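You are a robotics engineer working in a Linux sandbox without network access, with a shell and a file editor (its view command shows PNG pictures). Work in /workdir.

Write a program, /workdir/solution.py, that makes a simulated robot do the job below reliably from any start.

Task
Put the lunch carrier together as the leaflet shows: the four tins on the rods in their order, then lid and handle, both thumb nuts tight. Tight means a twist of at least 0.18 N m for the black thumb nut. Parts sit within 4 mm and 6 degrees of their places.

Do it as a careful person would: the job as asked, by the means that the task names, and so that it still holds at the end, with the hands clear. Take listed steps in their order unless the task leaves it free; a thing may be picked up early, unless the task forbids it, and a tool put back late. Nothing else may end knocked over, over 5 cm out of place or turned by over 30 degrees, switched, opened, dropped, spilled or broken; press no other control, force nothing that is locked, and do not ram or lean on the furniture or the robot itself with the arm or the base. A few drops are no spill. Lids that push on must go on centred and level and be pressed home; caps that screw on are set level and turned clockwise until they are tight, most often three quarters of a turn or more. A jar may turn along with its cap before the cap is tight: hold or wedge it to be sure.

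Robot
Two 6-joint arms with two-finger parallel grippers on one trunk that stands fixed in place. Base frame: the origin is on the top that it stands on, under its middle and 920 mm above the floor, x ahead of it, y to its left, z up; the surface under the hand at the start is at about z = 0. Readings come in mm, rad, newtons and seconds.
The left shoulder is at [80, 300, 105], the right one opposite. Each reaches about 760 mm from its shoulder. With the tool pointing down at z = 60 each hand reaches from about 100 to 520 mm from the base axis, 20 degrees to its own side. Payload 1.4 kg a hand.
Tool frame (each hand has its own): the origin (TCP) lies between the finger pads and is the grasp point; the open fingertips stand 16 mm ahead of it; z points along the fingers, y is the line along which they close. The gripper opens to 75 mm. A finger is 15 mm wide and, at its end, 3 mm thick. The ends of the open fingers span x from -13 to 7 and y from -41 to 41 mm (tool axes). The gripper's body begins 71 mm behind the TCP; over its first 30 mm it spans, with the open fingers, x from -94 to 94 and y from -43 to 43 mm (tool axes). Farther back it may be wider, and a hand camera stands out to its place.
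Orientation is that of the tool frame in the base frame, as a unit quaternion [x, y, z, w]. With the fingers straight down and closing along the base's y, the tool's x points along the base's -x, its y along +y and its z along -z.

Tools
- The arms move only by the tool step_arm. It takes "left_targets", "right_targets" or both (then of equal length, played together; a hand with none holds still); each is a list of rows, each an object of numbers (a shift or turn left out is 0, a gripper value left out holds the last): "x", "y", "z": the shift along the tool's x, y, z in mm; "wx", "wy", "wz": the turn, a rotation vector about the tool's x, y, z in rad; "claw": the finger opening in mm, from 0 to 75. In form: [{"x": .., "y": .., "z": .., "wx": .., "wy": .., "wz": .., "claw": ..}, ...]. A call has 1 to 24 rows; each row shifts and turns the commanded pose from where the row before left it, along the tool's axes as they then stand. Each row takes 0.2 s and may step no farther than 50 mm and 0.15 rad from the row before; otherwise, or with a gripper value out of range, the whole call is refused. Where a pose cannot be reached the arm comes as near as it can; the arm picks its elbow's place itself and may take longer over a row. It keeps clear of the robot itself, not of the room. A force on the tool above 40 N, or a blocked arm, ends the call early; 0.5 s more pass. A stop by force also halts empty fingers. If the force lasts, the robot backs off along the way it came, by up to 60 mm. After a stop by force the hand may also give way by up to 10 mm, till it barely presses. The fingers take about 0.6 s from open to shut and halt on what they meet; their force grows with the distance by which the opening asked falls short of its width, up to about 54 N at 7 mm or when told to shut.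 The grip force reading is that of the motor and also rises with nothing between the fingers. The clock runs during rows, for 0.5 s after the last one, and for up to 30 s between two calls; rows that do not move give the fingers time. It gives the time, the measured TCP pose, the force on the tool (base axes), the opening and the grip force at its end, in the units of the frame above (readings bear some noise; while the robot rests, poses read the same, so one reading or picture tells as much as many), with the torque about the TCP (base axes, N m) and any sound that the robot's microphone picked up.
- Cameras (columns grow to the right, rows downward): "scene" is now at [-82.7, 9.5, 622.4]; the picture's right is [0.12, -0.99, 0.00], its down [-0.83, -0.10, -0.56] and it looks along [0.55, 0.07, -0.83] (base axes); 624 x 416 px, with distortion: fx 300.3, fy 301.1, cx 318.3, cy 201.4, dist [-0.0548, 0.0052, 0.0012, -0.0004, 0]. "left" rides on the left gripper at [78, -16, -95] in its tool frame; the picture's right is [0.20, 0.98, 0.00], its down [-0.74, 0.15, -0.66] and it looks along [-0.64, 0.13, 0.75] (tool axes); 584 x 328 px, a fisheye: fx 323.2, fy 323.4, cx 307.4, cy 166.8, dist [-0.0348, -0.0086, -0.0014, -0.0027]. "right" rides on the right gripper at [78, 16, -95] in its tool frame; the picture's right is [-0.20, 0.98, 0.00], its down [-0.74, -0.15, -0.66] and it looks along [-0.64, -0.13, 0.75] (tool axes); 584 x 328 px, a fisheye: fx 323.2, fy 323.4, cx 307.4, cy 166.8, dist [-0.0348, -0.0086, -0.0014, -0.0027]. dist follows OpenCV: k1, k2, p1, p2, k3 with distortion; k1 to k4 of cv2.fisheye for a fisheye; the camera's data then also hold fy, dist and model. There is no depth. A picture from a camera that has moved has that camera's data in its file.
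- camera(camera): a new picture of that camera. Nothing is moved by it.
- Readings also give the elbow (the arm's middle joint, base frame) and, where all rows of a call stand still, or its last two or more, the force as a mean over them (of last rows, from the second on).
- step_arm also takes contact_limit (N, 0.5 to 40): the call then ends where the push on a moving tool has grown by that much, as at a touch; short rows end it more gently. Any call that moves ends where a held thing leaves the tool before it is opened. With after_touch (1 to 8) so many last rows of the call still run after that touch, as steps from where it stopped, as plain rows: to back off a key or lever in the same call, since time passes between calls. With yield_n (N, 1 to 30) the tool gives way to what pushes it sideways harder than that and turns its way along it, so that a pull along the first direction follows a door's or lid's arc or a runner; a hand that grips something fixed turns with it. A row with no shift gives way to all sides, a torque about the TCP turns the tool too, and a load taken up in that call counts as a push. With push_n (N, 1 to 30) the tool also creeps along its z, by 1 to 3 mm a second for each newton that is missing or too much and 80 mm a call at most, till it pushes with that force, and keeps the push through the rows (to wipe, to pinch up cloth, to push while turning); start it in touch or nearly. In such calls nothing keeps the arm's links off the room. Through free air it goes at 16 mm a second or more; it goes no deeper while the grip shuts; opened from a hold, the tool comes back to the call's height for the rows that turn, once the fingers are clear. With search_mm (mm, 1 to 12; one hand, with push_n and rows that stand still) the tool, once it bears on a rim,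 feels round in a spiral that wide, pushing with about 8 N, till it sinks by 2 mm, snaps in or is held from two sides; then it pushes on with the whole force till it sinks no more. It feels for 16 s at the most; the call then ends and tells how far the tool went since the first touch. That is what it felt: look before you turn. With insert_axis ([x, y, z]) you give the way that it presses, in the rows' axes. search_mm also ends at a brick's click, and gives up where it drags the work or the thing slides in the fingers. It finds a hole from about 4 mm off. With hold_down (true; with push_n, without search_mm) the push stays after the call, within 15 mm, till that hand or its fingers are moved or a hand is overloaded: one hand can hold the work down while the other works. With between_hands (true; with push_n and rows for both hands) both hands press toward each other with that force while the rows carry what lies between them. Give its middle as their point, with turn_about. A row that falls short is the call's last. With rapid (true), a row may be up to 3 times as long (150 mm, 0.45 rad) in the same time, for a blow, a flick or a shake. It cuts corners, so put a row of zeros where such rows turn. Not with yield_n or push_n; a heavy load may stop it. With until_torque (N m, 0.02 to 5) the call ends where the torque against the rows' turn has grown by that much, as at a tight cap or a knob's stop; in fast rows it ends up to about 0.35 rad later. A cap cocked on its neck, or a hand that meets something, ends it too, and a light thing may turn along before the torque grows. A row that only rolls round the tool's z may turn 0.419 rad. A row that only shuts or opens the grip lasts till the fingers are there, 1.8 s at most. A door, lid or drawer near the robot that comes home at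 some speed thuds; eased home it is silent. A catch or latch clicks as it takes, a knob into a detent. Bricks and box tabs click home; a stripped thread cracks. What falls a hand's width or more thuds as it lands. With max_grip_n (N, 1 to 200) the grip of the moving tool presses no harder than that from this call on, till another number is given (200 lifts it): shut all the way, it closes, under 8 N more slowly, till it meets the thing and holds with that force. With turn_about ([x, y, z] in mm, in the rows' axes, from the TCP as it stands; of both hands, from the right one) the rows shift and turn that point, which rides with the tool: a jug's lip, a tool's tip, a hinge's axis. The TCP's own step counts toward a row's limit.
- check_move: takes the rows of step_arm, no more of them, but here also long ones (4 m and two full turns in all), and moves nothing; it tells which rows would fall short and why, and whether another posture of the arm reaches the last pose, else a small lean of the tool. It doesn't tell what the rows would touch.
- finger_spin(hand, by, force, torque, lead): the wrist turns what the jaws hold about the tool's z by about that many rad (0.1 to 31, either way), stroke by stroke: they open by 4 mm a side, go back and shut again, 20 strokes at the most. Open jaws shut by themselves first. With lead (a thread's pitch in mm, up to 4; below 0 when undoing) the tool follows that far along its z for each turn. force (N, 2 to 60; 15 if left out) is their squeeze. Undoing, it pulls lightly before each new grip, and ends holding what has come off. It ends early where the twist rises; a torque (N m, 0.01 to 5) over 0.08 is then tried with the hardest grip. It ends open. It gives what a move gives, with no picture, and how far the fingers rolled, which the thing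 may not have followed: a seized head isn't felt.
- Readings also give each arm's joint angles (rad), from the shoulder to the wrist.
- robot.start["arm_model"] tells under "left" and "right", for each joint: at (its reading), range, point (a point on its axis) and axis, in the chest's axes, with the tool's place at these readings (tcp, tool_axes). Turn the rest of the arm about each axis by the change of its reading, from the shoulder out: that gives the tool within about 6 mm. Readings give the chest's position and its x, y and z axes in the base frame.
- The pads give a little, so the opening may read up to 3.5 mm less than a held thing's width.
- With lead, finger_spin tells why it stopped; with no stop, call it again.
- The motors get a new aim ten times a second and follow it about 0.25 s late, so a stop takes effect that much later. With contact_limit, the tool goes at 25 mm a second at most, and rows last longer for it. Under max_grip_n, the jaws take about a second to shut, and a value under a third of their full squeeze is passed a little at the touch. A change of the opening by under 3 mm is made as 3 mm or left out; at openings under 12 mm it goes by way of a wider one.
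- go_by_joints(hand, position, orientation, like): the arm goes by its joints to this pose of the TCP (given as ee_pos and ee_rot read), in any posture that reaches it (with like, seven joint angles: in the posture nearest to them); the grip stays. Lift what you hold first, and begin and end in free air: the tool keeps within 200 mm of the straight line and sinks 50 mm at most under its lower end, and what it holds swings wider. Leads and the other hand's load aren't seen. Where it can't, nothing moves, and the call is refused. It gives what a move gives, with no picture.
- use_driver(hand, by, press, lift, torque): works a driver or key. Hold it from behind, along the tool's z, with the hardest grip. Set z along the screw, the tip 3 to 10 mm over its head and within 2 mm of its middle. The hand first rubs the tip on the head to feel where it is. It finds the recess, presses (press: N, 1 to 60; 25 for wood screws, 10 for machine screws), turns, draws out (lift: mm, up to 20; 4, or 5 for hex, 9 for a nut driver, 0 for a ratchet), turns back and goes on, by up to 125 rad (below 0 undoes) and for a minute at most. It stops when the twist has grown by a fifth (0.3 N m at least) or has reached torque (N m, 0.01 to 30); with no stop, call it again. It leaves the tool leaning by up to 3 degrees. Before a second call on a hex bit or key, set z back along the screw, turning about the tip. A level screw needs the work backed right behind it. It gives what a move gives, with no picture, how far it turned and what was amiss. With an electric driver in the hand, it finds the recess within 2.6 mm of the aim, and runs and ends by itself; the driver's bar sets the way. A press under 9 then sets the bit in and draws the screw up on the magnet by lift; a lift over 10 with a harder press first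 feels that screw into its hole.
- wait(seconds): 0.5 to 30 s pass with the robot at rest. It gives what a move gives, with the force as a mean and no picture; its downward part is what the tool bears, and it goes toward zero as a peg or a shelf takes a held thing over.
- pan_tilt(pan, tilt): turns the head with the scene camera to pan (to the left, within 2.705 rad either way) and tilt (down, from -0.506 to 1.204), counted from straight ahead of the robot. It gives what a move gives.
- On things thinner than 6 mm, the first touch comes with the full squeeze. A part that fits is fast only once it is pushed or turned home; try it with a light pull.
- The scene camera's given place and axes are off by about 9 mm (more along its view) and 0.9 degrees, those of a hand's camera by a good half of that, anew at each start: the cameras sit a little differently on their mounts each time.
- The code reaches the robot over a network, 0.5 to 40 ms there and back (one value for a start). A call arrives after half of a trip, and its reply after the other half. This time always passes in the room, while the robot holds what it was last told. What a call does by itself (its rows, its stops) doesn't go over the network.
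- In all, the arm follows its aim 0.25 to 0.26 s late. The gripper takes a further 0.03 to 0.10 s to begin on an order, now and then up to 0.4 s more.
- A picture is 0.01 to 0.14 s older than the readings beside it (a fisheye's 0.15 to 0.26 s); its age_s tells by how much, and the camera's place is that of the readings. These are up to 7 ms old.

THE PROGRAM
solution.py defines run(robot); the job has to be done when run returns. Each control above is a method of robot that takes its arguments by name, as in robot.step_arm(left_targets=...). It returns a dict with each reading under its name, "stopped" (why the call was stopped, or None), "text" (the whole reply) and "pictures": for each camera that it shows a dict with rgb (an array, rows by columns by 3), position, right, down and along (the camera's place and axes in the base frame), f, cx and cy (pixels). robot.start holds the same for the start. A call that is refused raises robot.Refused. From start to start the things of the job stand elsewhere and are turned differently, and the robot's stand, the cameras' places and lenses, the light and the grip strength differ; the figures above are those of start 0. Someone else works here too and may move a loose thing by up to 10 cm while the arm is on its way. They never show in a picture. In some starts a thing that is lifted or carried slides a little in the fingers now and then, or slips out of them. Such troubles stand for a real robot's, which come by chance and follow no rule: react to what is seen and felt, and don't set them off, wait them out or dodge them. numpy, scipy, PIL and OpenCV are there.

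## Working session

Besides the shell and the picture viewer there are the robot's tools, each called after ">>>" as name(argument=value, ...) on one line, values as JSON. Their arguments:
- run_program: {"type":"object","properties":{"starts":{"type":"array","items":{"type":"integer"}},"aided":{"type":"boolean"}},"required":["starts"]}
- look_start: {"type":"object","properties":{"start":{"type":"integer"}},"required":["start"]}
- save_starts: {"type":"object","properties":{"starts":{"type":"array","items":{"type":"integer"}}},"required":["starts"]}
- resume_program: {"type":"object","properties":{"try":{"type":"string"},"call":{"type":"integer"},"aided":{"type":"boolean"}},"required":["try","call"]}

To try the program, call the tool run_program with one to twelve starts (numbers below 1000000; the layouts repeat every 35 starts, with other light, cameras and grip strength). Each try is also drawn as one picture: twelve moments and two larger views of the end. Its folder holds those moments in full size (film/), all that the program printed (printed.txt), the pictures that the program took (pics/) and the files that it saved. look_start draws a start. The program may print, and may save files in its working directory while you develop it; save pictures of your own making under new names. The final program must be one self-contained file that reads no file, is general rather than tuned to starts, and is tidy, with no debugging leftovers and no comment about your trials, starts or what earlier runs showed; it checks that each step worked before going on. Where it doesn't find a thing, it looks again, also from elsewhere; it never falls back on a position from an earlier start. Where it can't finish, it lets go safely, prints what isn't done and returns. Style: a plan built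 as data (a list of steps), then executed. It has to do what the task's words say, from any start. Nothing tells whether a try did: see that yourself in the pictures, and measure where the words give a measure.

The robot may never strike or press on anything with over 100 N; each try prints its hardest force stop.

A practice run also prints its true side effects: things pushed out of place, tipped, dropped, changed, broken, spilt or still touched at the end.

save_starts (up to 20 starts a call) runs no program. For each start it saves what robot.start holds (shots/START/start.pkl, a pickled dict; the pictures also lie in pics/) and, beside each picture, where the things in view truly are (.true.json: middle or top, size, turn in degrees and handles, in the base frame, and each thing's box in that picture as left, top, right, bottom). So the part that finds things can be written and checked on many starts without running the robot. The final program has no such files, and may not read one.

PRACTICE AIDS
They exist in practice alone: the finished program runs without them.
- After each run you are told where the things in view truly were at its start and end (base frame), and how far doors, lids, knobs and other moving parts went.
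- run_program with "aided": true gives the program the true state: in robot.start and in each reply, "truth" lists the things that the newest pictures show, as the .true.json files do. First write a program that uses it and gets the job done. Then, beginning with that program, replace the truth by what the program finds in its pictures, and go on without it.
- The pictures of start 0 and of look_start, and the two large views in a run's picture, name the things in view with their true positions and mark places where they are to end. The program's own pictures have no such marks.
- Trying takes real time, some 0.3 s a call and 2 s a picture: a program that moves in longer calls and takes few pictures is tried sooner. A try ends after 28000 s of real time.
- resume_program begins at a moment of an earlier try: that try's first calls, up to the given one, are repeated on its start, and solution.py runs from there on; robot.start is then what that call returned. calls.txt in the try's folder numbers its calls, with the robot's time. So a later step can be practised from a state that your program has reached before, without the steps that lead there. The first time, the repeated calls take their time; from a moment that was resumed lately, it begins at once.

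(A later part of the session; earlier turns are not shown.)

```bash
cd /workdir && cat src/30_shot.py src/40_shapes.py
```

```text
# ---------------------------------------------------------------- pictures of the hand cameras

class Shot:
    """A fisheye picture, with the arm's read angles and the solids of both hands at the time."""

    def __init__(self, arm, read, hands, picture):
        self.arm, self.read, self.hands = arm, read, hands
        self.rgb = np.asarray(picture["rgb"], np.uint8)
        self.focal, self.middle = np.array([[picture["f"], picture["fy"]], [picture["cx"], picture["cy"]]])
        self.bend = list(picture["dist"][:4])[::-1] + [1.]
        self.kept_gradients = None
        self.pose = arm.tool(arm.true(read)) @ arm.camera_on_tool()

    def rays(self, pixels):
        """Unit directions in the camera's axes."""
        flat = (pixels - self.middle) / self.focal
        angle = radius = norm(flat)
        for _ in range(6):
            angle = radius / np.polyval(self.bend, angle ** 2)
        return np.c_[unit(flat) * np.sin(angle)[:, None], np.cos(angle)]

    def project(self, points):
        local = (points - self.pose[:3, 3]) @ self.pose[:3, :3]
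        angle = np.minimum(np.arctan2(norm(local[..., :2]), local[..., 2]), 1.4)
        return self.middle + self.focal * unit(local[..., :2]) * (angle * np.polyval(self.bend, angle ** 2))[..., None]

    def gradients(self):
        """The change of colour per pixel to the right and downward, relative to the brightness around."""
        if self.kept_gradients is None:
            colour = cv2.GaussianBlur(self.rgb.astype(np.float32), (0, 0), 0.6)
            level = cv2.GaussianBlur(colour.mean(2), (0, 0), 6)[..., None] + 50
            self.kept_gradients = [cv2.Scharr(colour, -1, *way) / 32 / level for way in ((1, 0), (0, 1))]
        return self.kept_gradients


def landmarks(shot):
    """Distinct spots of a picture: their pixels, rays and descriptions."""
    grey = cv2.cvtColor(shot.rgb, cv2.COLOR_RGB2GRAY)
    grey = (255 * np.minimum(grey / np.percentile(grey, 99), 1) ** 0.7).astype(np.uint8)
    spots, words = cv2.SIFT_create(1500, contrastThreshold=0.015, enable_precise_upscale=True).detectAndCompute(grey, None)
    pixels = np.array([spot.pt for spot in spots]).reshape(-1, 2)
    keep = (norm(pixels - shot.middle) < 310) & (np.array([spot.size for spot in spots]) < 9)
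    words = words[keep] if len(spots) else np.zeros((0, 128), np.float32)
    return pixels[keep], shot.rays(pixels[keep]), np.sqrt(words / words.sum(1, keepdims=True))


def shared_landmarks(shots):
    """For all pairs of pictures the spots that both show: (first picture, second picture, first ray, second ray)."""
    marks = [landmarks(shot) for shot in shots]
    found = []
    for i, (pixels_i, rays_i, words_i) in enumerate(marks):
        for j, (pixels_j, rays_j, words_j) in enumerate(marks[:i]):
            if min(len(words_i), len(words_j)) < 10 or norm(shots[i].pose[:3, 3] - shots[j].pose[:3, 3]) < 50:
                continue
            alike = words_i @ words_j.T
            own, best = np.arange(len(alike)), alike.argmax(1)
            mutual, first = alike.argmax(0)[best] == own, alike[own, best]
            alike[own, best] = 0
            keep = mutual & (1 - first < 0.56 * (1 - alike.max(1))) & (norm(pixels_i - pixels_j[best]) > 4)
            if keep.sum() >= 6:
                found.append((np.full(keep.sum(), i), np.full(keep.sum(), j), rays_i[keep], rays_j[best[keep]]))
    if not found:
        raise Trouble("the pictures have nothing in common")
    return [np.concatenate(column) for column in zip(*found)]


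class Calibration:
    """Finds the arms' flaws from pictures: the rays to each spot that two of them share have to meet."""

    def __init__(self, arms, shots):
        self.arms, self.shots = arms, shots
        self.mean = np.r_[np.zeros(6 * len(shots)), np.tile(FLAW_MEAN, len(arms))]
        self.spread = np.r_[np.tile(JOINT_SCATTER, len(shots)), np.tile(FLAW_SPREAD, len(arms))]
        self.state = self.mean.copy()
        self.moves = self.pose_cameras()
        self.pairs = shared_landmarks(shots)
        for tolerance in np.r_[np.geomspace(0.08, 0.001, 22), [0.001] * 5]:
            self.covariance, self.meeting = self.improve(tolerance)

    def pose_cameras(self):
        """Set the flaws and the cameras' poses from the state; returns how the poses change with it."""
        count, flaws = len(self.shots), len(FLAW_MEAN)
        moves = np.zeros((6 * count, len(self.state)))
        for arm, values in zip(self.arms, self.state[6 * count:].reshape(-1, flaws)):
            arm.flaws = values.copy()
        for i, shot in enumerate(self.shots):
            arm, own, at = shot.arm, slice(6 * i, 6 * i + 6), 6 * count + flaws * self.arms.index(shot.arm)
            angles = arm.true(shot.read) + self.state[own]
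            tool = arm.tool(angles)
            shot.pose = tool @ arm.camera_on_tool()
            joints, by_shoulder = arm.jacobian(angles, shot.pose[:3, 3]), np.eye(6)
            by_shoulder[3:, :3] = np.cross(np.eye(3), (shot.pose - arm.shoulder())[:3, 3]).T
            moves[own, own] = joints
            moves[own, at:at + flaws] = np.c_[joints, joints * arm.gravity(angles), np.kron(np.eye(2), tool[:3, :3]),
                                              by_shoulder]
        return moves

    def improve(self, tolerance):
        first, second, rays_a, rays_b = self.pairs
        poses = np.array([shot.pose for shot in self.shots])
        a = (poses[first, :3, :3] @ rays_a[:, :, None])[..., 0]
        b = (poses[second, :3, :3] @ rays_b[:, :, None])[..., 0]
        between = poses[second, :3, 3] - poses[first, :3, 3]
        way = unit(between)
        size = np.hypot(norm(np.cross(way, a)), norm(np.cross(way, b))) + 0.05
        miss = dot(np.cross(a, b), way)
        meet = (dot(a - b, way) > -3 * tolerance) / (1 + (miss / size / tolerance) ** 2)
        weight = meet / size / (2 * tolerance)
        by_shift = (np.cross(a, b) - miss[:, None] * way) / norm(between)[:, None]
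        slopes = np.c_[np.cross(a, np.cross(b, way)), -by_shift, np.cross(b, np.cross(way, a)), by_shift]
        columns = np.c_[6 * first[:, None] + np.arange(6), 6 * second[:, None] + np.arange(6)].ravel()
        slopes = scipy.sparse.csr_matrix(((slopes * weight[:, None]).ravel(), (np.arange(len(columns)) // 12, columns)),
                                         (len(first), len(self.moves)))
        covariance = np.linalg.inv(self.moves.T @ (slopes.T @ slopes).toarray() @ self.moves + np.diag(self.spread ** -2))
        self.state -= covariance @ (self.moves.T @ (slopes.T @ (miss * weight))
                                    + (self.state - self.mean) / self.spread ** 2)
        self.moves = self.pose_cameras()
        return covariance, int(np.sum(meet > 0.2))

    def anchor(self, loose, things):
        """Settle what rays alone leave open (scale, height, the level) by things of known size on the table."""
        before = [shot.pose for shot in self.shots]
        trust = np.linalg.inv(self.moves @ self.covariance @ self.moves.T)
        fit(self.shots, loose, things, (16, 11, 7, 4, 3), trust)
        steps = np.concatenate([step_between(pose, shot.pose) for pose, shot in zip(before, self.shots)])
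        self.state += self.covariance @ self.moves.T @ trust @ steps
        self.moves = self.pose_cameras()


# ---------------------------------------------------------------- shapes: edges to look for, solids that hide and block

class Solid:
    """The convex hull of some points."""

    def __init__(self, points):
        self.points = np.array(points, float)
        self.planes = np.unique(ConvexHull(self.points).equations.round(4), axis=0)
        self.low, self.high = self.points.min(0), self.points.max(0)

    def distance(self, points, within):
        """From each point to the solid; exact to a few mm up to `within`."""
        distance = norm(np.maximum(np.maximum(self.low - points, points - self.high), 0))
        near = distance < within
        by_planes = (points[near] @ self.planes[:, :3].T + self.planes[:, 3]).max(-1)
        distance[near] = np.where(distance[near] > 0, np.maximum(distance[near], by_planes), by_planes)
        return distance

    def hides(self, eye, points, grown):
        outside = self.planes[:, :3] @ eye + self.planes[:, 3] - grown
        rate = (points - eye) @ self.planes[:, :3].T
        crossing = -outside / np.where(np.abs(rate) < 1e-9, 1e-9, rate)
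        return np.where(rate <= -1e-9, crossing, 0).max(1) < np.where(rate > -1e-9, crossing, 1).min(1, initial=1)


def drum(radius, bottom, top, x=0., top_radius=None):
    angles = np.linspace(0, 2 * math.pi, 24 if radius > 20 else 10, endpoint=False)
    return Solid([(x + r * math.cos(a), r * math.sin(a), z) for a in angles
                  for r, z in ((radius, bottom), (top_radius or radius, top))])


def block(xs, ys, zs):
    return Solid(np.transpose(combinations(xs, ys, zs)))


def edge_points(points, tangents, thickness):
    """Rows of (point, tangent, signed offset): an edge itself, or the two outlines of a tube around it."""
    return np.vstack([np.c_[points, tangents, np.full(len(points), offset)] for offset in {thickness, -thickness}])


def ring(radius, z, x=0., tube=0., spacing=None):
    count = round(2 * math.pi * radius / (spacing or (4 if radius > 20 else 2)))
    angles = np.arange(count) * 2 * math.pi / count
    cos, sin, zero = np.cos(angles), np.sin(angles), np.zeros(count)
    return edge_points(np.c_[x + radius * cos, radius * sin, zero + z], np.c_[-sin, cos, zero], tube)


def line(start, end, tube=0., spacing=2.5):
    start, end = np.array(start, float), np.array(end, float)
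    count = math.ceil(norm(end - start) / spacing)
    points = start + ((np.arange(count) + 0.5) / count)[:, None] * (end - start)
    return edge_points(points, np.tile(unit(end - start), (count, 1)), tube)


def upright(radius, bottom, top, x=0., spacing=2.5):
    return line((x, 0, bottom), (x, 0, top), radius, spacing)


def path(*corners, spacing=2.5):
    return np.vstack([line(a, b, spacing=spacing) for a, b in zip(corners, corners[1:])])


def on_both_sides(*edges):
    edges = np.vstack(edges)
    return np.vstack([edges, edges * [-1, -1, 1, -1, -1, 1, 1]])


@dataclass
class Shape:
    """Origin under the middle, x towards an eyelet."""
    body: np.ndarray
    ends: np.ndarray
    solids: list
    height: float
    eyelet_bottom: float = 0.

    def __post_init__(self):
        self.edges = np.vstack([self.body, self.ends])
```

```bash
cd /workdir && cat src/50_fit.py dev/models.py dev/dv.py dev/build.py
```

```text
# ---------------------------------------------------------------- fitting shapes to the edges in pictures

@dataclass(eq=False)
class Thing:
    name: str
    shape: Shape
    pose: np.ndarray
    support: tuple = (0., 0.)     # the share of its body's and of its ends' edges that the last fit found
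    spread: np.ndarray = None     # how sure the last fit was: rad and mm


FINGER = [Solid([(x, y, z) for z, xs, thick in layers for x in xs for y in (0, thick)]) for layers in (
    ((16, (-6, 6), 3), (0, (-20, 7), 8), (-25, (-40, 8), 22)),
    ((-25, (-40, 8), 22), (-55, (-93, 10), 46), (-70, (-93, 10), 46)))]
PALM = [block((-95, 11), (-50, 50), (-88, -55)), block((-74, -14), (-30, 30), (-200, -88))]
CAMERA_SPREAD = np.r_[[0.12 * DEG] * 3, [0.8] * 3]


def hand_solids(tool, opening):
    """(pose, solid) for the two fingers and the palm."""
    fingers = [tool @ np.diag([1., side, 1, 1]) @ shift(y=opening / 2) for side in (1, -1)]
    return [(pose, solid) for pose in fingers for solid in FINGER] + [(tool, solid) for solid in PALM]


def seen_edges(shot, thing, things):
    """The thing's edge points in the shot, unhidden: (their indices, places, pixels, normals in the picture)."""
    eye, edges = shot.pose[:3, 3], thing.shape.edges
    points, tangents = carry(thing.pose, edges[:, :3]), edges[:, 3:6] @ thing.pose[:3, :3].T
    across = np.cross(tangents, unit(points - eye))
    points = points + edges[:, 6:] * (unit(across) + edges[:, 6:] * np.cross(unit(across), tangents)
                                      / dot(points - eye, np.cross(tangents, unit(across)))[:, None])
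    pixels = shot.project(points)
    index = np.flatnonzero((pixels > 4).all(1) & (pixels < np.array(shot.rgb.shape[1::-1]) - 5).all(1)
                           & (norm(across) > 0.2))
    screens = [(pose, solid, 2.) for pose, solid in shot.hands]
    screens += [(other.pose, solid, -0.4) for other in things for solid in other.shape.solids]
    for pose, solid, grown in screens:
        local = carry(inverse(pose), np.vstack([eye, points[index]]))
        index = index[~solid.hides(local[0], local[1:], grown)]
    along = unit(shot.project(points[index] + 0.1 * tangents[index]) - pixels[index])
    return index, points[index], pixels[index], along[:, ::-1] * [1, -1]


def sampled(image, pixels):
    pixels = pixels.astype(np.float32)
    return cv2.remap(image, pixels[..., 0], pixels[..., 1], cv2.INTER_LINEAR, borderMode=cv2.BORDER_REPLICATE)


def edge_candidates(shot, pixels, normals, reach):
    """The best few edges along each normal: their offsets in pixels and their strengths from 0 to 1."""
    offsets = np.arange(-reach, reach + 0.1, 0.5)
    tangents = normals[:, None, ::-1] * [1, -1]
    spots = pixels[:, None] + offsets[:, None] * normals[:, None]
    by_x, by_y = [sum(sampled(image, spots + side * tangents) for side in (-1.3, 0, 1.3)) / 3 for image in shot.gradients()]
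    across = norm(by_x * normals[:, None, :1] + by_y * normals[:, None, 1:])
    aligned = across ** 2 / (norm(by_x) ** 2 + norm(by_y) ** 2 + 1e-9)
    before, here, after = across[:, :-2], across[:, 1:-1], across[:, 2:]
    strength = (here > before) * (here >= after) * here ** 2 / (here ** 2 + 0.035 ** 2) * aligned[:, 1:-1] ** 3
    offset = offsets[1:-1] + 0.25 * (after - before) / np.maximum(2 * here - before - after, 1e-9)
    best = np.argsort(-strength, 1)[:, :3 + int(reach // 4)]
    strength = np.take_along_axis(strength, best, 1)
    return np.where(strength > 0, np.take_along_axis(offset, best, 1), 0), strength


def fit(shots, loose, things, reaches=(8, 4, 3), camera_trust=None):
    """Move the things in `loose` (thing: spread of its pose) till their edges lie on those in the shots.

    Each camera may shift too, as far as camera_trust (the inverse covariance of all their poses) allows.
    `things` are all that can hide an edge."""
    movers = list(loose) + shots
    start = [mover.pose for mover in movers]
    prior = np.diag(np.concatenate(list(loose.values()) + [CAMERA_SPREAD] * len(shots)) ** -2.)
    if camera_trust is not None:
        prior[6 * len(loose):, 6 * len(loose):] = camera_trust
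    for reach in reaches:
        slopes, offsets, strengths, owners = [], [], [], []
        for s, shot in enumerate(shots, len(loose)):
            for t, thing in enumerate(loose):
                index, points, pixels, normals = seen_edges(shot, thing, things)
                if not len(index):
                    continue
                by_shift = dot(shot.project(points + 0.1 * np.eye(3)[:, None]) - pixels, normals).T / 0.1
                slope = np.zeros((len(index), len(movers), 6))
                for k, sign in ((t, 1), (s, -1)):
                    slope[:, k] = sign * np.c_[np.cross(points - movers[k].pose[:3, 3], by_shift), by_shift]
                offset, strength = edge_candidates(shot, pixels, normals, reach)
                slopes.append(slope.reshape(len(index), -1))
                offsets.append(offset)
                strengths.append(strength)
                owners.append(2 * t + (index >= len(thing.shape.body)))
        if not slopes:
            raise Trouble("nothing of the %s is in view" % movers[0].name)
        slopes, offsets, strengths, owners = map(np.concatenate, (slopes, offsets, strengths, owners))
        moved = np.concatenate([step_between(a, mover.pose) for a, mover in zip(start, movers)])
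        step = np.zeros(len(prior))
        for blur in np.geomspace(reach / 2.5, max(0.6, reach / 10), 12):
            likely = strengths * np.exp(-0.5 * ((offsets - (slopes @ step)[:, None]) / blur) ** 2)
            likely /= likely.sum(1, keepdims=True) + 0.15
            trust = 0.3 / (blur ** 2 + 0.3)
            normal = trust * (slopes.T * likely.sum(1)) @ slopes + prior
            step = np.linalg.solve(normal, trust * slopes.T @ dot(likely, offsets) - prior @ moved)
        for mover, own in zip(movers, step.reshape(-1, 6)):
            mover.pose = nudged(mover.pose, own)
    found = (strengths * (np.abs(offsets - (slopes @ step)[:, None]) < 1)).max(1)
    share = np.bincount(owners, found, 2 * len(loose)) / (np.bincount(owners, minlength=2 * len(loose)) + 5)
    for thing, own, unsure in zip(loose, share.reshape(-1, 2), np.sqrt(np.diag(np.linalg.inv(normal))).reshape(-1, 6)):
        thing.support, thing.spread = tuple(own), unsure
from lib import *
ROD_X=80.
def tin(R=60.,Rb=59.8,zb=50.7,tb=1.3,z0=6.,so=8.8,si=4.,s0=12.,s1=49.5,bw=6.,X=80.):
    return Shape(np.vstack([ring(Rb,zb,tube=tb),ring(R,z0),upright(R,z0+3,48)]),
      on_both_sides(ring(so,s1,X),ring(si,s1,X),ring(so,s0,X),ring(si,s0,X),upright(so,s0+1,s1-1,X)),
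      [drum(R,z0,zb-1)]+[drum(so,s0,s1,x) for x in (X,-X)],52,s0)
def frame(R=66.,h=6.,tw=13.,tl=93.,rr=2.8,rt=3.,zt=210.,top=220.,X=80.,Ri=59.8,zi=9.4,ti=0.):
    return Shape(np.vstack([ring(R,h),ring(Ri,zi,tube=ti)]),
      on_both_sides(path((67,tw,h),(tl,tw,h),(tl,-tw,h),(67,-tw,h)),upright(rr,8,zt-2,X,4),upright(rt,zt+1,top,X,1.5)),
      [drum(R,0,h),block((-tl,tl),(-tw,tw),(0,h))]+[drum(2.8,h,222,x) for x in (X,-X)],222)
def lid(R=62.,z=9.5,kr=10.5,k0=21.5,k1=31.,so=8.8,si=4.,s0=4.,s1=15.,bw=6.,bz=14.,X=80.):
    return Shape(np.vstack([ring(R,z),ring(kr,k1),ring(kr,k0),upright(kr,k0+1,k1-1)]),
      on_both_sides(ring(so,s1,X),ring(si,s1,X),ring(so,s0,X),line((63,bw,bz),(72,bw,bz)),line((63,-bw,bz),(72,-bw,bz))),
      [drum(R,z-1,16,top_radius=20),drum(kr,16,k1)]+[drum(so,s0,s1,x) for x in (X,-X)],31,s0)
def handle(gr=9.7,gz=53.,sx=40.,sw=12.,top=63.,fz=6.,so=11.8,si=4.,s1=7.,X=80.):
    return Shape(np.vstack([line((-30,0,gz),(30,0,gz),gr)]),
      on_both_sides(ring(so,s1,X),ring(si,s1,X),path((74,sw,fz),(sx,sw,fz),(sx,sw,top),(sx,-sw,top),(sx,-sw,fz),(74,-sw,fz))),
      [block((-sx,sx),(-gr*.7,gr*.7),(gz-gr*.7,gz+gr*.7))]+[block((g*(sx-1),g*(sx+1)),(-sw,sw),(0,top)) for g in (1,-1)],63,0)
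def nut(R=13.5,h=18.,R0=9.,z0=8.5,zb=0.):
    return Shape(np.vstack([ring(R,h),ring(R,z0),ring(R0,zb)]),np.vstack([upright(R,z0+1,h-1,spacing=1.5),upright(R0,1,z0-1,spacing=1.5)]),[drum(R,z0,h),drum(R0,0,z0)],18)
def tray(a=164.,b=178.5,z=14.,t=0.):
    return Shape(on_both_sides(line((a,-b+20,z),(a,b-20,z),t,8),line((-a+20,b,z),(a-20,b,z),t,8)),np.zeros((0,7)),[block((-a,a),(-b,b),(0,4))],14)
def kind(n): return 'tray' if 'tray' in n else n.split()[-1]
from lib import *
import lib, pickle, time, sys, json, glob
np.set_printoptions(precision=2,suppress=True,linewidth=200)
def mkshot(arms,l):
    a=arms[l['cam']]; hands=[]
    for b in arms.values(): hands+=hand_solids(b.tool(b.true(b.reading(l['last']))),l['last'][b.name+'_opening'])
    s=Shot(a,a.reading(l['last']),hands,l['pictures'][a.name]); s.log=l; return s
def getarms(run):
    arms={'left':Arm('left'),'right':Arm('right')}
    for a,f in zip(arms.values(),pickle.load(open(f'dev/flaws_{run}.pkl','rb'))): a.flaws=f
    return arms
def tpose(t): return standing(*t['centre'][:2],t['foot_top_z'][0],t['yaw']*DEG)
def overlay(shot,show,things,S=2.,box=None,size=None):
    im=shot.rgb[:,:,::-1]
    if box is None: M=np.array([[S,0,(S-1)/2],[0,S,(S-1)/2]]); size=(int(584*S),int(328*S))
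    else: S=size/(2*box[2]); M=np.array([[S,0,-S*(box[0]-box[2])],[0,S,-S*(box[1]-box[2])]]); size=(size,size)
    im=cv2.warpAffine(np.ascontiguousarray(im),M,size,flags=cv2.INTER_CUBIC)
    for t in show:
        i,P,uv,n=seen_edges(shot,t,things)
        for u in uv@M[:,:2].T+M[:,2]: cv2.circle(im,tuple(np.round(u*16).astype(int)),16,(0,255,255),-1,cv2.LINE_AA,4)
    return im
def zoom(shot,t,things,size=400,show=None):
    uv=shot.project(carry(t.pose,t.shape.edges[:,:3])); uv=np.clip(uv,0,[584,328]); c=(uv.min(0)+uv.max(0))/2
    return overlay(shot,show or [t],things,box=(*c,max(10,np.ptp(uv,axis=0).max()/2+6)),size=size)
def sheet(ims,cols,out='dev/m1.png'):
    ims=list(ims)
    while len(ims)%cols: ims.append(np.zeros_like(ims[0]))
    cv2.imwrite(out,np.vstack([np.hstack(ims[i:i+cols]) for i in range(0,len(ims),cols)]))
def ps(T): return '(%.1f %.1f %.1f yaw %.2f tilt %.2f)'%(*T[:3,3],yaw_of(T)/DEG,tilt_of(T)/DEG)
import glob,sys
parts=sorted(glob.glob('/workdir/src/[0-9]*.py'))
s=''.join(open(p).read() for p in parts)
open('/workdir/dev/lib.py','w').write(s)
if len(sys.argv)>1:
    open('/workdir/solution.py','w').write(s+''.join('\n\n'+open(f).read() for f in sys.argv[1:] if f!='final'))
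```

```bash
cd /workdir && cat dev/lay.py dev/t2.py dev/dims.py solution.py | head -330; ls shots/0 shots/0/pics
```

```text
import json, numpy as np, cv2, math, glob
def things(s):
    T={}
    for f in sorted(glob.glob(f'shots/{s}/pics/*.true.json'),key=lambda f:'scene' not in f):
        for t in json.load(open(f))['things']:
            k=t['name']
            if 'nut' in k:
                if any('nut' in n and np.allclose(u['centre'],t['centre'],atol=2) for n,u in T.items()): continue
                k+=str(sum('nut' in n for n in T))
            T.setdefault(k,t)
    return T
def rect(t):
    a=math.radians(t['yaw']); R=np.array([[math.cos(a),-math.sin(a)],[math.sin(a),math.cos(a)]])
    return np.array([[1,1],[1,-1],[-1,-1],[-1,1]])*np.array(t['size'][:2])/2@R.T+t['centre'][:2]
if __name__=='__main__':
    ims=[]
    for s in range(35):
        T=things(s); im=np.full((230,330,3),255,np.uint8); f=lambda p:np.round(np.stack([190-np.array(p)[...,1]/4.5,200-np.array(p)[...,0]/4.5],-1)).astype(np.int32)
        for k,t in T.items():
            col={'blue':(255,0,0),'red ':(0,0,255),'gree':(0,160,0),'whit':(160,160,160)}.get(k[:4],(0,0,0))
            if k.endswith(('tin','lid','frame')):
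                cv2.circle(im,tuple(f(t['centre'][:2])),14,col,1); u=80*np.array([math.cos(math.radians(t['yaw'])),math.sin(math.radians(t['yaw']))])
                for g in (1,-1): cv2.circle(im,tuple(f(t['centre'][:2]+g*u)),2,col,-1)
            else: cv2.polylines(im,[f(rect(t))],True,(0,120,220) if 'tray' in k else col)
        for y in (300,-300): cv2.circle(im,tuple(f([60,y])),9,(0,0,0),-1)
        cv2.circle(im,tuple(f([-30,0])),10,(0,0,0),1); cv2.drawMarker(im,tuple(f([250,150])),(255,0,255),0,8)
        cv2.putText(im,str(s),(3,14),0,.5,(0,0,0)); ims.append(im)
        r=rect(T['carrier parts tray']); l=rect(T['food tin tray']) if 'food tin tray' in T else r*0
        print(s,T['lunch carrier frame']['centre'][:2],T['lunch carrier frame']['yaw'],'R',T['carrier parts tray']['centre'][:2],T['carrier parts tray']['yaw'],'xmin %.0f ymax %.0f'%(r[:,0].min(),r[:,1].max()),'L xmin %.0f ymin %.0f'%(l[:,0].min(),l[:,1].min()))
    ims.append(ims[0]*0)
    cv2.imwrite('dev/m1.png',np.vstack([np.hstack(ims[i:i+6]) for i in range(0,36,6)]))
from dv import *
import models
def align(A,B):
    a,b=A-A.mean(0),B-B.mean(0); t=math.atan2((a[:,0]*b[:,1]-a[:,1]*b[:,0]).sum(),(a*b).sum()); G=turn(Z,t); G[:2,3]=B.mean(0)-G[:2,:2]@A.mean(0); return G
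def show(arms):
    for a in arms.values(): print('  ',a.flaws[:6]/DEG,a.flaws[7:11]/DEG,a.flaws[12:15]/DEG,a.flaws[15:18],a.flaws[18:20]/DEG,a.flaws[21:24])
if __name__=='__main__':
  for run in ('005_start3','005_start5','005_start42'):
    L=pickle.load(open(f'runs/{run}/log.pkl','rb'))
    for sub in (slice(0,None,2),slice(1,None,4)):
        arms={'left':Arm('left'),'right':Arm('right')}; E=[]
        for a in arms: E+=[l for l in L if l['cam']==a and l['tag']=='cal'][sub]
        shots=[mkshot(arms,l) for l in E]
        t=time.time(); C=Calibration(list(arms.values()),shots); print(run,len(shots),C.meeting,len(C.pairs[0]),'%.1fs'%(time.time()-t))
        T={}
        for l in L:
            for t in l.get('truth',[]):
                if models.kind(t['name']) in ('tin','frame','lid'): T[t['name']]=t
        things=[Thing(t['name'],getattr(models,models.kind(t['name']))(),tpose(t)) for t in T.values()]
        for s,l in zip(shots,E): s.hands=mkshot(arms,l).hands
        def rep():
            P=np.array([t.pose[:3,3] for t in things]); Q=np.array([tpose(t)[:3,3] for t in T.values()]); G=align(P[:,:2],Q[:,:2])
            print('   gauge',ps(G),'err',(carry(G,P)-Q).T.round(1).tolist(),np.array([t.support[0] for t in things]))
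        fit(shots,{t:np.r_[1e-5,1e-5,.03,8,8,5] for t in things},things,reaches=(20,16,12,8,4,3)); rep(); C.pose_cameras()
        for t,u in zip(things,T.values()): t.pose[2,3]=u['foot_top_z'][0]
        C.anchor({t:np.r_[1e-5,1e-5,.03,8,8,.3] for t in things},things); show(arms); rep()
        if sub.step==2: pickle.dump([a.flaws for a in arms.values()],open(f'dev/flaws_{run}.pkl','wb')); pickle.dump((shots,things,np.linalg.inv(C.moves@C.covariance@C.moves.T)),open(f'/tmp/anch_{run}.pkl','wb'))
from dv import *
import models, inspect
DIM={k:{n:p.default for n,p in inspect.signature(getattr(models,k)).parameters.items()} for k in ('tin','frame','lid','handle','nut','tray')}
def surf(edges,pose,eye):
    points, tangents = carry(pose, edges[:, :3]), edges[:, 3:6] @ pose[:3, :3].T
    return points+edges[:,6:]*unit(np.cross(tangents,unit(points-eye)))
def fitdims(shots,loose,things,trust=None,reaches=(4,3,2,2),sig=1.5,fixed=('X','tb','ti','t','k1','top','nut.h','frame.R'),start=None):
    names=[(k,n) for k in sorted({models.kind(t.name) for t in loose}) for n in DIM[k] if n not in fixed and k+'.'+n not in fixed]
    movers=list(loose)+shots; start=start or [m.pose for m in movers]; N=6*len(movers); d0=np.array([DIM[k][n] for k,n in names])
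    prior=np.diag(np.concatenate(list(loose.values())+[CAMERA_SPREAD]*len(shots)+[[sig]*len(names)])**-2.)
    if trust is not None: prior[6*len(loose):N,6*len(loose):N]=trust
    for reach in reaches:
        S={k:getattr(models,k)(**DIM[k]) for k in DIM}; V={}
        for k,n in names:
            for e in (1e-3,-1e-3):
                s=getattr(models,k)(**{**DIM[k],n:DIM[k][n]+e})
                if s.edges.shape==S[k].edges.shape and np.abs(s.edges-S[k].edges).max()<.1: V[k,n]=(s.edges,e)
        for t in things: t.shape=S[models.kind(t.name)]
        A,O,W=[],[],[]
        for s,shot in enumerate(shots,len(loose)):
            for t,th in enumerate(loose):
                i,P,uv,nr=seen_edges(shot,th,things)
                if not len(i): continue
                bs=dot(shot.project(P+.1*np.eye(3)[:,None])-uv,nr).T/.1; a=np.zeros((len(i),N+len(names)),np.float32)
                for k,sg in ((t,1),(s,-1)): a[:,6*k:6*k+6]=sg*np.c_[np.cross(P-movers[k].pose[:3,3],bs),bs]
                P0=surf(th.shape.edges[i],th.pose,shot.pose[:3,3])
                for j,key in enumerate(names):
                    if key[0]==models.kind(th.name) and key in V: a[:,N+j]=dot(surf(V[key][0][i],th.pose,shot.pose[:3,3])-P0,bs)/V[key][1]
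                o,w=edge_candidates(shot,uv,nr,reach); A.append(scipy.sparse.csr_matrix(a)); O.append(o); W.append(w)
        A=scipy.sparse.vstack(A).tocsr().astype(float); O,W=np.concatenate(O),np.concatenate(W)
        moved=np.concatenate([step_between(a,m.pose) for a,m in zip(start,movers)]+[np.array([DIM[k][n] for k,n in names])-d0]); step=np.zeros(len(prior))
        for blur in np.geomspace(reach/2.5,max(.5,reach/10),15):
            l=W*np.exp(-.5*((O-(A@step)[:,None])/blur)**2); l/=l.sum(1,keepdims=True)+.15; tr=.3/(blur**2+.3)
            H=tr*(A.T@A.multiply(l.sum(1)[:,None])).toarray()+prior; step=np.linalg.solve(H,tr*(A.T@dot(l,O))-prior@moved)
        for m,d in zip(movers,step[:N].reshape(-1,6)): m.pose=nudged(m.pose,d)
        for (k,n),d in zip(names,step[N:]): DIM[k][n]+=d
    sd=np.sqrt(np.diag(np.linalg.inv(H)))[N:]
    for k in sorted({k for k,_ in names}): print('  ',k,' '.join(f'{n}={DIM[k][n]:.2f}'+('?' if e>.3 else '') for (kk,n),e in zip(names,sd) if kk==k))
if __name__=='__main__':
  from t2 import align
  for run in ('005_start3','005_start5','005_start42'):
    L=pickle.load(open(f'runs/{run}/log.pkl','rb')); shots,_,trust=pickle.load(open(f'/tmp/anch_{run}.pkl','rb'))
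    T={}
    for l in L:
        for t in l.get('truth',[]):
            if models.kind(t['name']) in ('tin','frame','lid','handle','nut','tray'): T[t['name'],round(t['centre'][0]/20) if 'nut' in t['name'] else 0]=t
    G=align(np.array([tpose(T[t.name,0])[:2,3] for t in _]),np.array([t.pose[:2,3] for t in _]))
    things=[Thing(t['name'],None,G@tpose(t)) for t in T.values()]; p0=[t.pose for t in things]
    for t in things: t.shape=getattr(models,models.kind(t.name))()
    st=[m.pose for m in things+shots]; fit(shots,{t:np.r_[1e-5,1e-5,.01,2,2,.02] for t in things},things,(8,5,3),trust)
    fitdims(shots,{t:np.r_[1e-5,1e-5,.01,2,2,.02] for t in things},things,trust,start=st)
    P=np.array([t.pose[:3,3] for t in things]); Q=np.array([tpose(t)[:3,3] for t in T.values()]); G=align(P[:,:2],Q[:,:2]); print([t.name[:5] for t in things],(carry(G,P)-Q).T.round(1)[:2])
    if run=='005_start3':
        ims=[]
        for t in things:
            if 'tray' in t.name or t.name[:3] in ('whi','gre'): continue
            sc=[len(seen_edges(s,t,things)[0])/norm(s.pose[:3,3]-t.pose[:3,3]) for s in shots]
            ims+=[zoom(shots[i],t,things,380) for i in np.argsort(sc)[::-1][[0,3]]]
        t=things[0]
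        for i in np.argsort([-len(seen_edges(s,t,things)[0])/norm(s.pose[:3,3]-t.pose[:3,3]) for s in shots])[:40]:
            for g in (80,-80):
                P=carry(t.pose,[[g,0,222]]); uv=shots[i].project(P)[0]; d=norm(P[0]-shots[i].pose[:3,3])
                if 20<uv[0]<560 and 20<uv[1]<200 and d<220 and len(ims)<20:
                    im=overlay(shots[i],[t],things,box=(*uv,20*323/d),size=380); cv2.drawMarker(im,(190,190),(0,0,255),0,10); ims.append(im)
        sheet(ims,5)
import math, pickle, time
import numpy as np
from scipy.spatial.transform import Rotation as Rot
np.set_printoptions(precision=2,suppress=True,linewidth=200)
D=math.radians
def tool(az,tilt,roll=0.):
    return (Rot.from_euler('z',az)*Rot.from_euler('y',math.pi-tilt)*Rot.from_euler('z',roll)).as_matrix()
class Bot:
    def __init__(s,robot):
        s.r=robot; s.last=robot.start; s.cmd={}; s.log=[]
        for h in ('left','right'): s.cmd[h]=s.pose(h)
    def pose(s,h): return np.array(s.last[h+'_ee_pos'],float),Rot.from_quat(s.last[h+'_ee_rot']).as_matrix()
    def move(s,h,p,R=None,claw=None,step=40,turn=.12,still=0,**kw):
        p0,R0=s.cmd[h]; p=np.array(p,float); R=R0 if R is None else R
        w=Rot.from_matrix(R0.T@R).as_rotvec()
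        n=max(1,math.ceil(np.linalg.norm(p-p0)/step),math.ceil(np.linalg.norm(w)/turn))
        rows=[]
        for i in range(n):
            Ri=R0@Rot.from_rotvec(w*i/n).as_matrix(); d=Ri.T@(p-p0)/n
            rows.append(dict(x=d[0],y=d[1],z=d[2],wx=w[0]/n,wy=w[1]/n,wz=w[2]/n))
        if claw is not None: rows[0]['claw']=claw
        rows+=[{'x':0}]*still
        rows=[{k:float(v) for k,v in r.items()} for r in rows]
        for i in range(0,len(rows),24):
            s.last=s.r.step_arm(**{h+'_targets':rows[i:i+24]},**kw)
        s.cmd[h]=(p,R)
        pm,Rm=s.pose(h)
        print(h,'to',p,'err',pm-p,np.degrees(Rot.from_matrix(Rm@R.T).as_rotvec()),'F',s.last[h+'_force'],s.last['stopped'],'t',s.last['time_s'])
        return s.last
    def snap(s,cam,tag=''):
        r=s.r.camera(camera=cam)
        d=dict(r); d['pictures']={cam:dict(r['pictures'][cam])}; d['tag']=tag; d['cam']=cam; d['last']={k:v for k,v in s.last.items() if k!='pictures'}
        s.log.append(d); return r
    def save(s): pickle.dump(s.log,open('log.pkl','wb'))
BASE={'left':np.array([60.,300.]),'right':np.array([60.,-300.])}
L1,L2,A2=264.,math.hypot(245,60),math.atan2(60,245)
LO=np.array([-2.583,-1.536,0.035,-1.536,0.035,-2.059]); HI=np.array([3.019,2.059,3.054,1.536,3.107,2.059])
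def ik(hand,p,R):
    """joint angles (6) or None; left mirrored"""
    W=p-R@np.array([44.,0,166.4])
    d=W[:2]-BASE[hand]; az=math.atan2(d[1],d[0]); r=math.hypot(*d)
    er=np.array([math.cos(az),math.sin(az),0]); el=np.array([-math.sin(az),math.cos(az),0])
    z=R[:,2]; lat=math.asin(np.clip(z@el,-1,1)); th=math.atan2(z@er,-z[2])
    u=r-73.9*math.sin(th)-20; v=W[2]+73.9*math.cos(th)-105
    D=math.hypot(u,v)
    if D>L1+L2 or D<40: return None
    q2=math.atan2(u,v)-math.acos((L1*L1+D*D-L2*L2)/(2*L1*D))
    q4=math.pi-math.acos((L1*L1+L2*L2-D*D)/(2*L1*L2))+A2
    q5=math.pi-th-q2-q4
    x0=-(er*math.cos(th)+np.array([0,0,math.sin(th)])); y0=np.cross(z,x0)
    roll=math.atan2(R[:,0]@y0,R[:,0]@x0)
    s=1 if hand=='right' else -1
    return np.array([s*az,q2,q4,q5,math.pi/2-s*lat,s*roll])
def margin(hand,p,R):
    q=ik(hand,p,R)
    if q is None: return -1
    lo=LO.copy(); lo[2]=A2
    return float(min((q-lo).min(),(HI-q).min()))
def rx(a): c,s=math.cos(a),math.sin(a); return np.array([[1,0,0],[0,c,-s],[0,s,c]])
def ry(a): c,s=math.cos(a),math.sin(a); return np.array([[c,0,s],[0,1,0],[-s,0,c]])
def rz(a): c,s=math.cos(a),math.sin(a); return np.array([[c,-s,0],[s,c,0],[0,0,1]])
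def canon(h,q):
    s=1 if h=='right' else -1
    return np.array([s*q[0],q[1],q[2],q[3],s*(math.pi/2-q[4]),s*q[5]])
def fk(h,q,full=False):
    p=np.array([*BASE[h],105.]); R=rz(q[0]); P=[p]; A=[R[:,2]]
    p=p+R@[20,0,0]; P.append(p); A.append(R[:,1]); R=R@ry(q[1])
    p=p+R@[0,0,264]; P.append(p); A.append(R[:,1]); R=R@ry(q[2]-math.pi/2)
    p=p+R@[245,0,60]; P.append(p); A.append(R[:,1]); R=R@ry(q[3]+math.pi/2)
    p=p+R@[0,0,73.9]; P.append(p); A.append(-R[:,0]); R=R@rx(-q[4])
    P.append(p); A.append(R[:,2]); R=R@rz(q[5])
    p=p+R@[44,0,166.4]
    return (p,R,np.array(P),np.array(A)) if full else (p,R)
def grav(h,q):
    p,R,P,A=fk(h,q,True)
    pts=[(P[1]+P[2])/2,(P[2]+P[3])/2,(P[3]+P[4])/2,P[4]+R[:,2]*10,p+R@[-40,0,-90]]; ms=[1.2,1.0,.45,.4,.7]
    return np.array([sum(m*9.81e-3*np.cross(x-P[j],[0,0,-1])@A[j] for k,(x,m) in enumerate(zip(pts,ms)) if k+1>=j) for j in range(6)])
import numpy as np
# offsets (deg) from the SfM fit, for experiments only
OFF={3:{'left':[0,.42,.03,-2.12,-3.52,4.91],'right':[0,.21,-.22,-.4,-1.43,1.31]}}
K=np.array([0,.05,.07,.25,1.1,0])
def nom(h,p,R):
    q=canon(h,ik(h,np.array(p,float),R)); return fk(h,q-np.radians(OFF[3][h]+K*grav(h,q)))
def go(b,h,p,R,**kw):
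    r=b.move(h,*nom(h,p,R),**kw); print('     open',r[h+'_opening'],'grip',r[h+'_gripper_force'],'T',r[h+'_torque'], [l for l in r['text'].split('\n') if not l.startswith(('left_','right_','chest','head','time','left joints','right joints'))]); return r
def th(b,name):
    return [t for t in b.last['truth'] if name in t['name']]
def run(robot):
    b=Bot(robot); h='left'
    T={t['name']:t for t in robot.start['truth']}
    go(b,h,[390,297,150],tool(0,D(10)))
    go(b,'right',[390,-297,150],tool(0,D(10)))
    go(b,'right',[260,-110,170],tool(D(75),D(35)),claw=0)
    t=T['lunch carrier frame']; c=np.array([*t['centre'][:2],0]); u=np.array([math.cos(D(t['yaw'])),math.sin(D(t['yaw'])),0]); rod=c+80*u
    R=tool(D(-55),D(62))
    go(b,h,[250,200,130],tool(D(-40),D(55)),claw=50)
    go(b,h,rod+[-30,45,80],R,still=3); b.snap(h)
    go(b,h,rod+[-3,4,70],R,step=10,still=3); b.snap(h)
    go(b,h,rod+[-3,4,70],R,claw=0,still=6); b.snap(h)
    go(b,h,rod+[0,0,85],R,step=5,still=4); b.snap(h); r=b.snap('right'); print([x for x in r['truth'] if 'frame' in x['name']])
    R=tool(D(-15),D(62))
    go(b,h,rod+[60,-10,85],R,step=10,turn=.06,still=4); b.snap(h); r=b.snap('right'); print([x for x in r['truth'] if 'frame' in x['name']])
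    go(b,h,rod+[60,-10,69],R,step=4,still=4); r=b.snap('right'); print([x for x in r['truth'] if 'frame' in x['name']])
    go(b,h,rod+[60,-10,69],R,claw=50,still=4)
    go(b,h,rod+[0,20,90],R,step=10); b.snap(h)
    go(b,h,[250,200,130],tool(D(-30),D(40)),claw=0)
    go(b,'right',[170,-110,150],tool(D(70),D(45),D(0)),claw=75)
    for az,ti,ro,cl,p in ((-30,30,0,0,[240,150,100]),(-30,30,0,75,[240,150,100]),(-30,30,90,75,[220,120,100]),(-30,30,90,0,[220,120,100]),(-30,30,-90,0,[240,190,100]),(-30,30,45,0,[240,150,100]),(-30,30,-45,0,[240,170,100]),(-30,40,0,0,[330,210,60])):
        go(b,h,p,tool(D(az),D(ti),D(ro)),claw=cl,still=8); b.snap('right','shape'); b.snap('scene','shape')
    b.save(); print('\n'*2000)
shots/0:
pics
start.pkl

shots/0/pics:
000_left.json
000_left.png
000_left.true.json
000_right.json
000_right.png
000_right.true.json
000_scene.json
000_scene.png
000_scene.true.json
```

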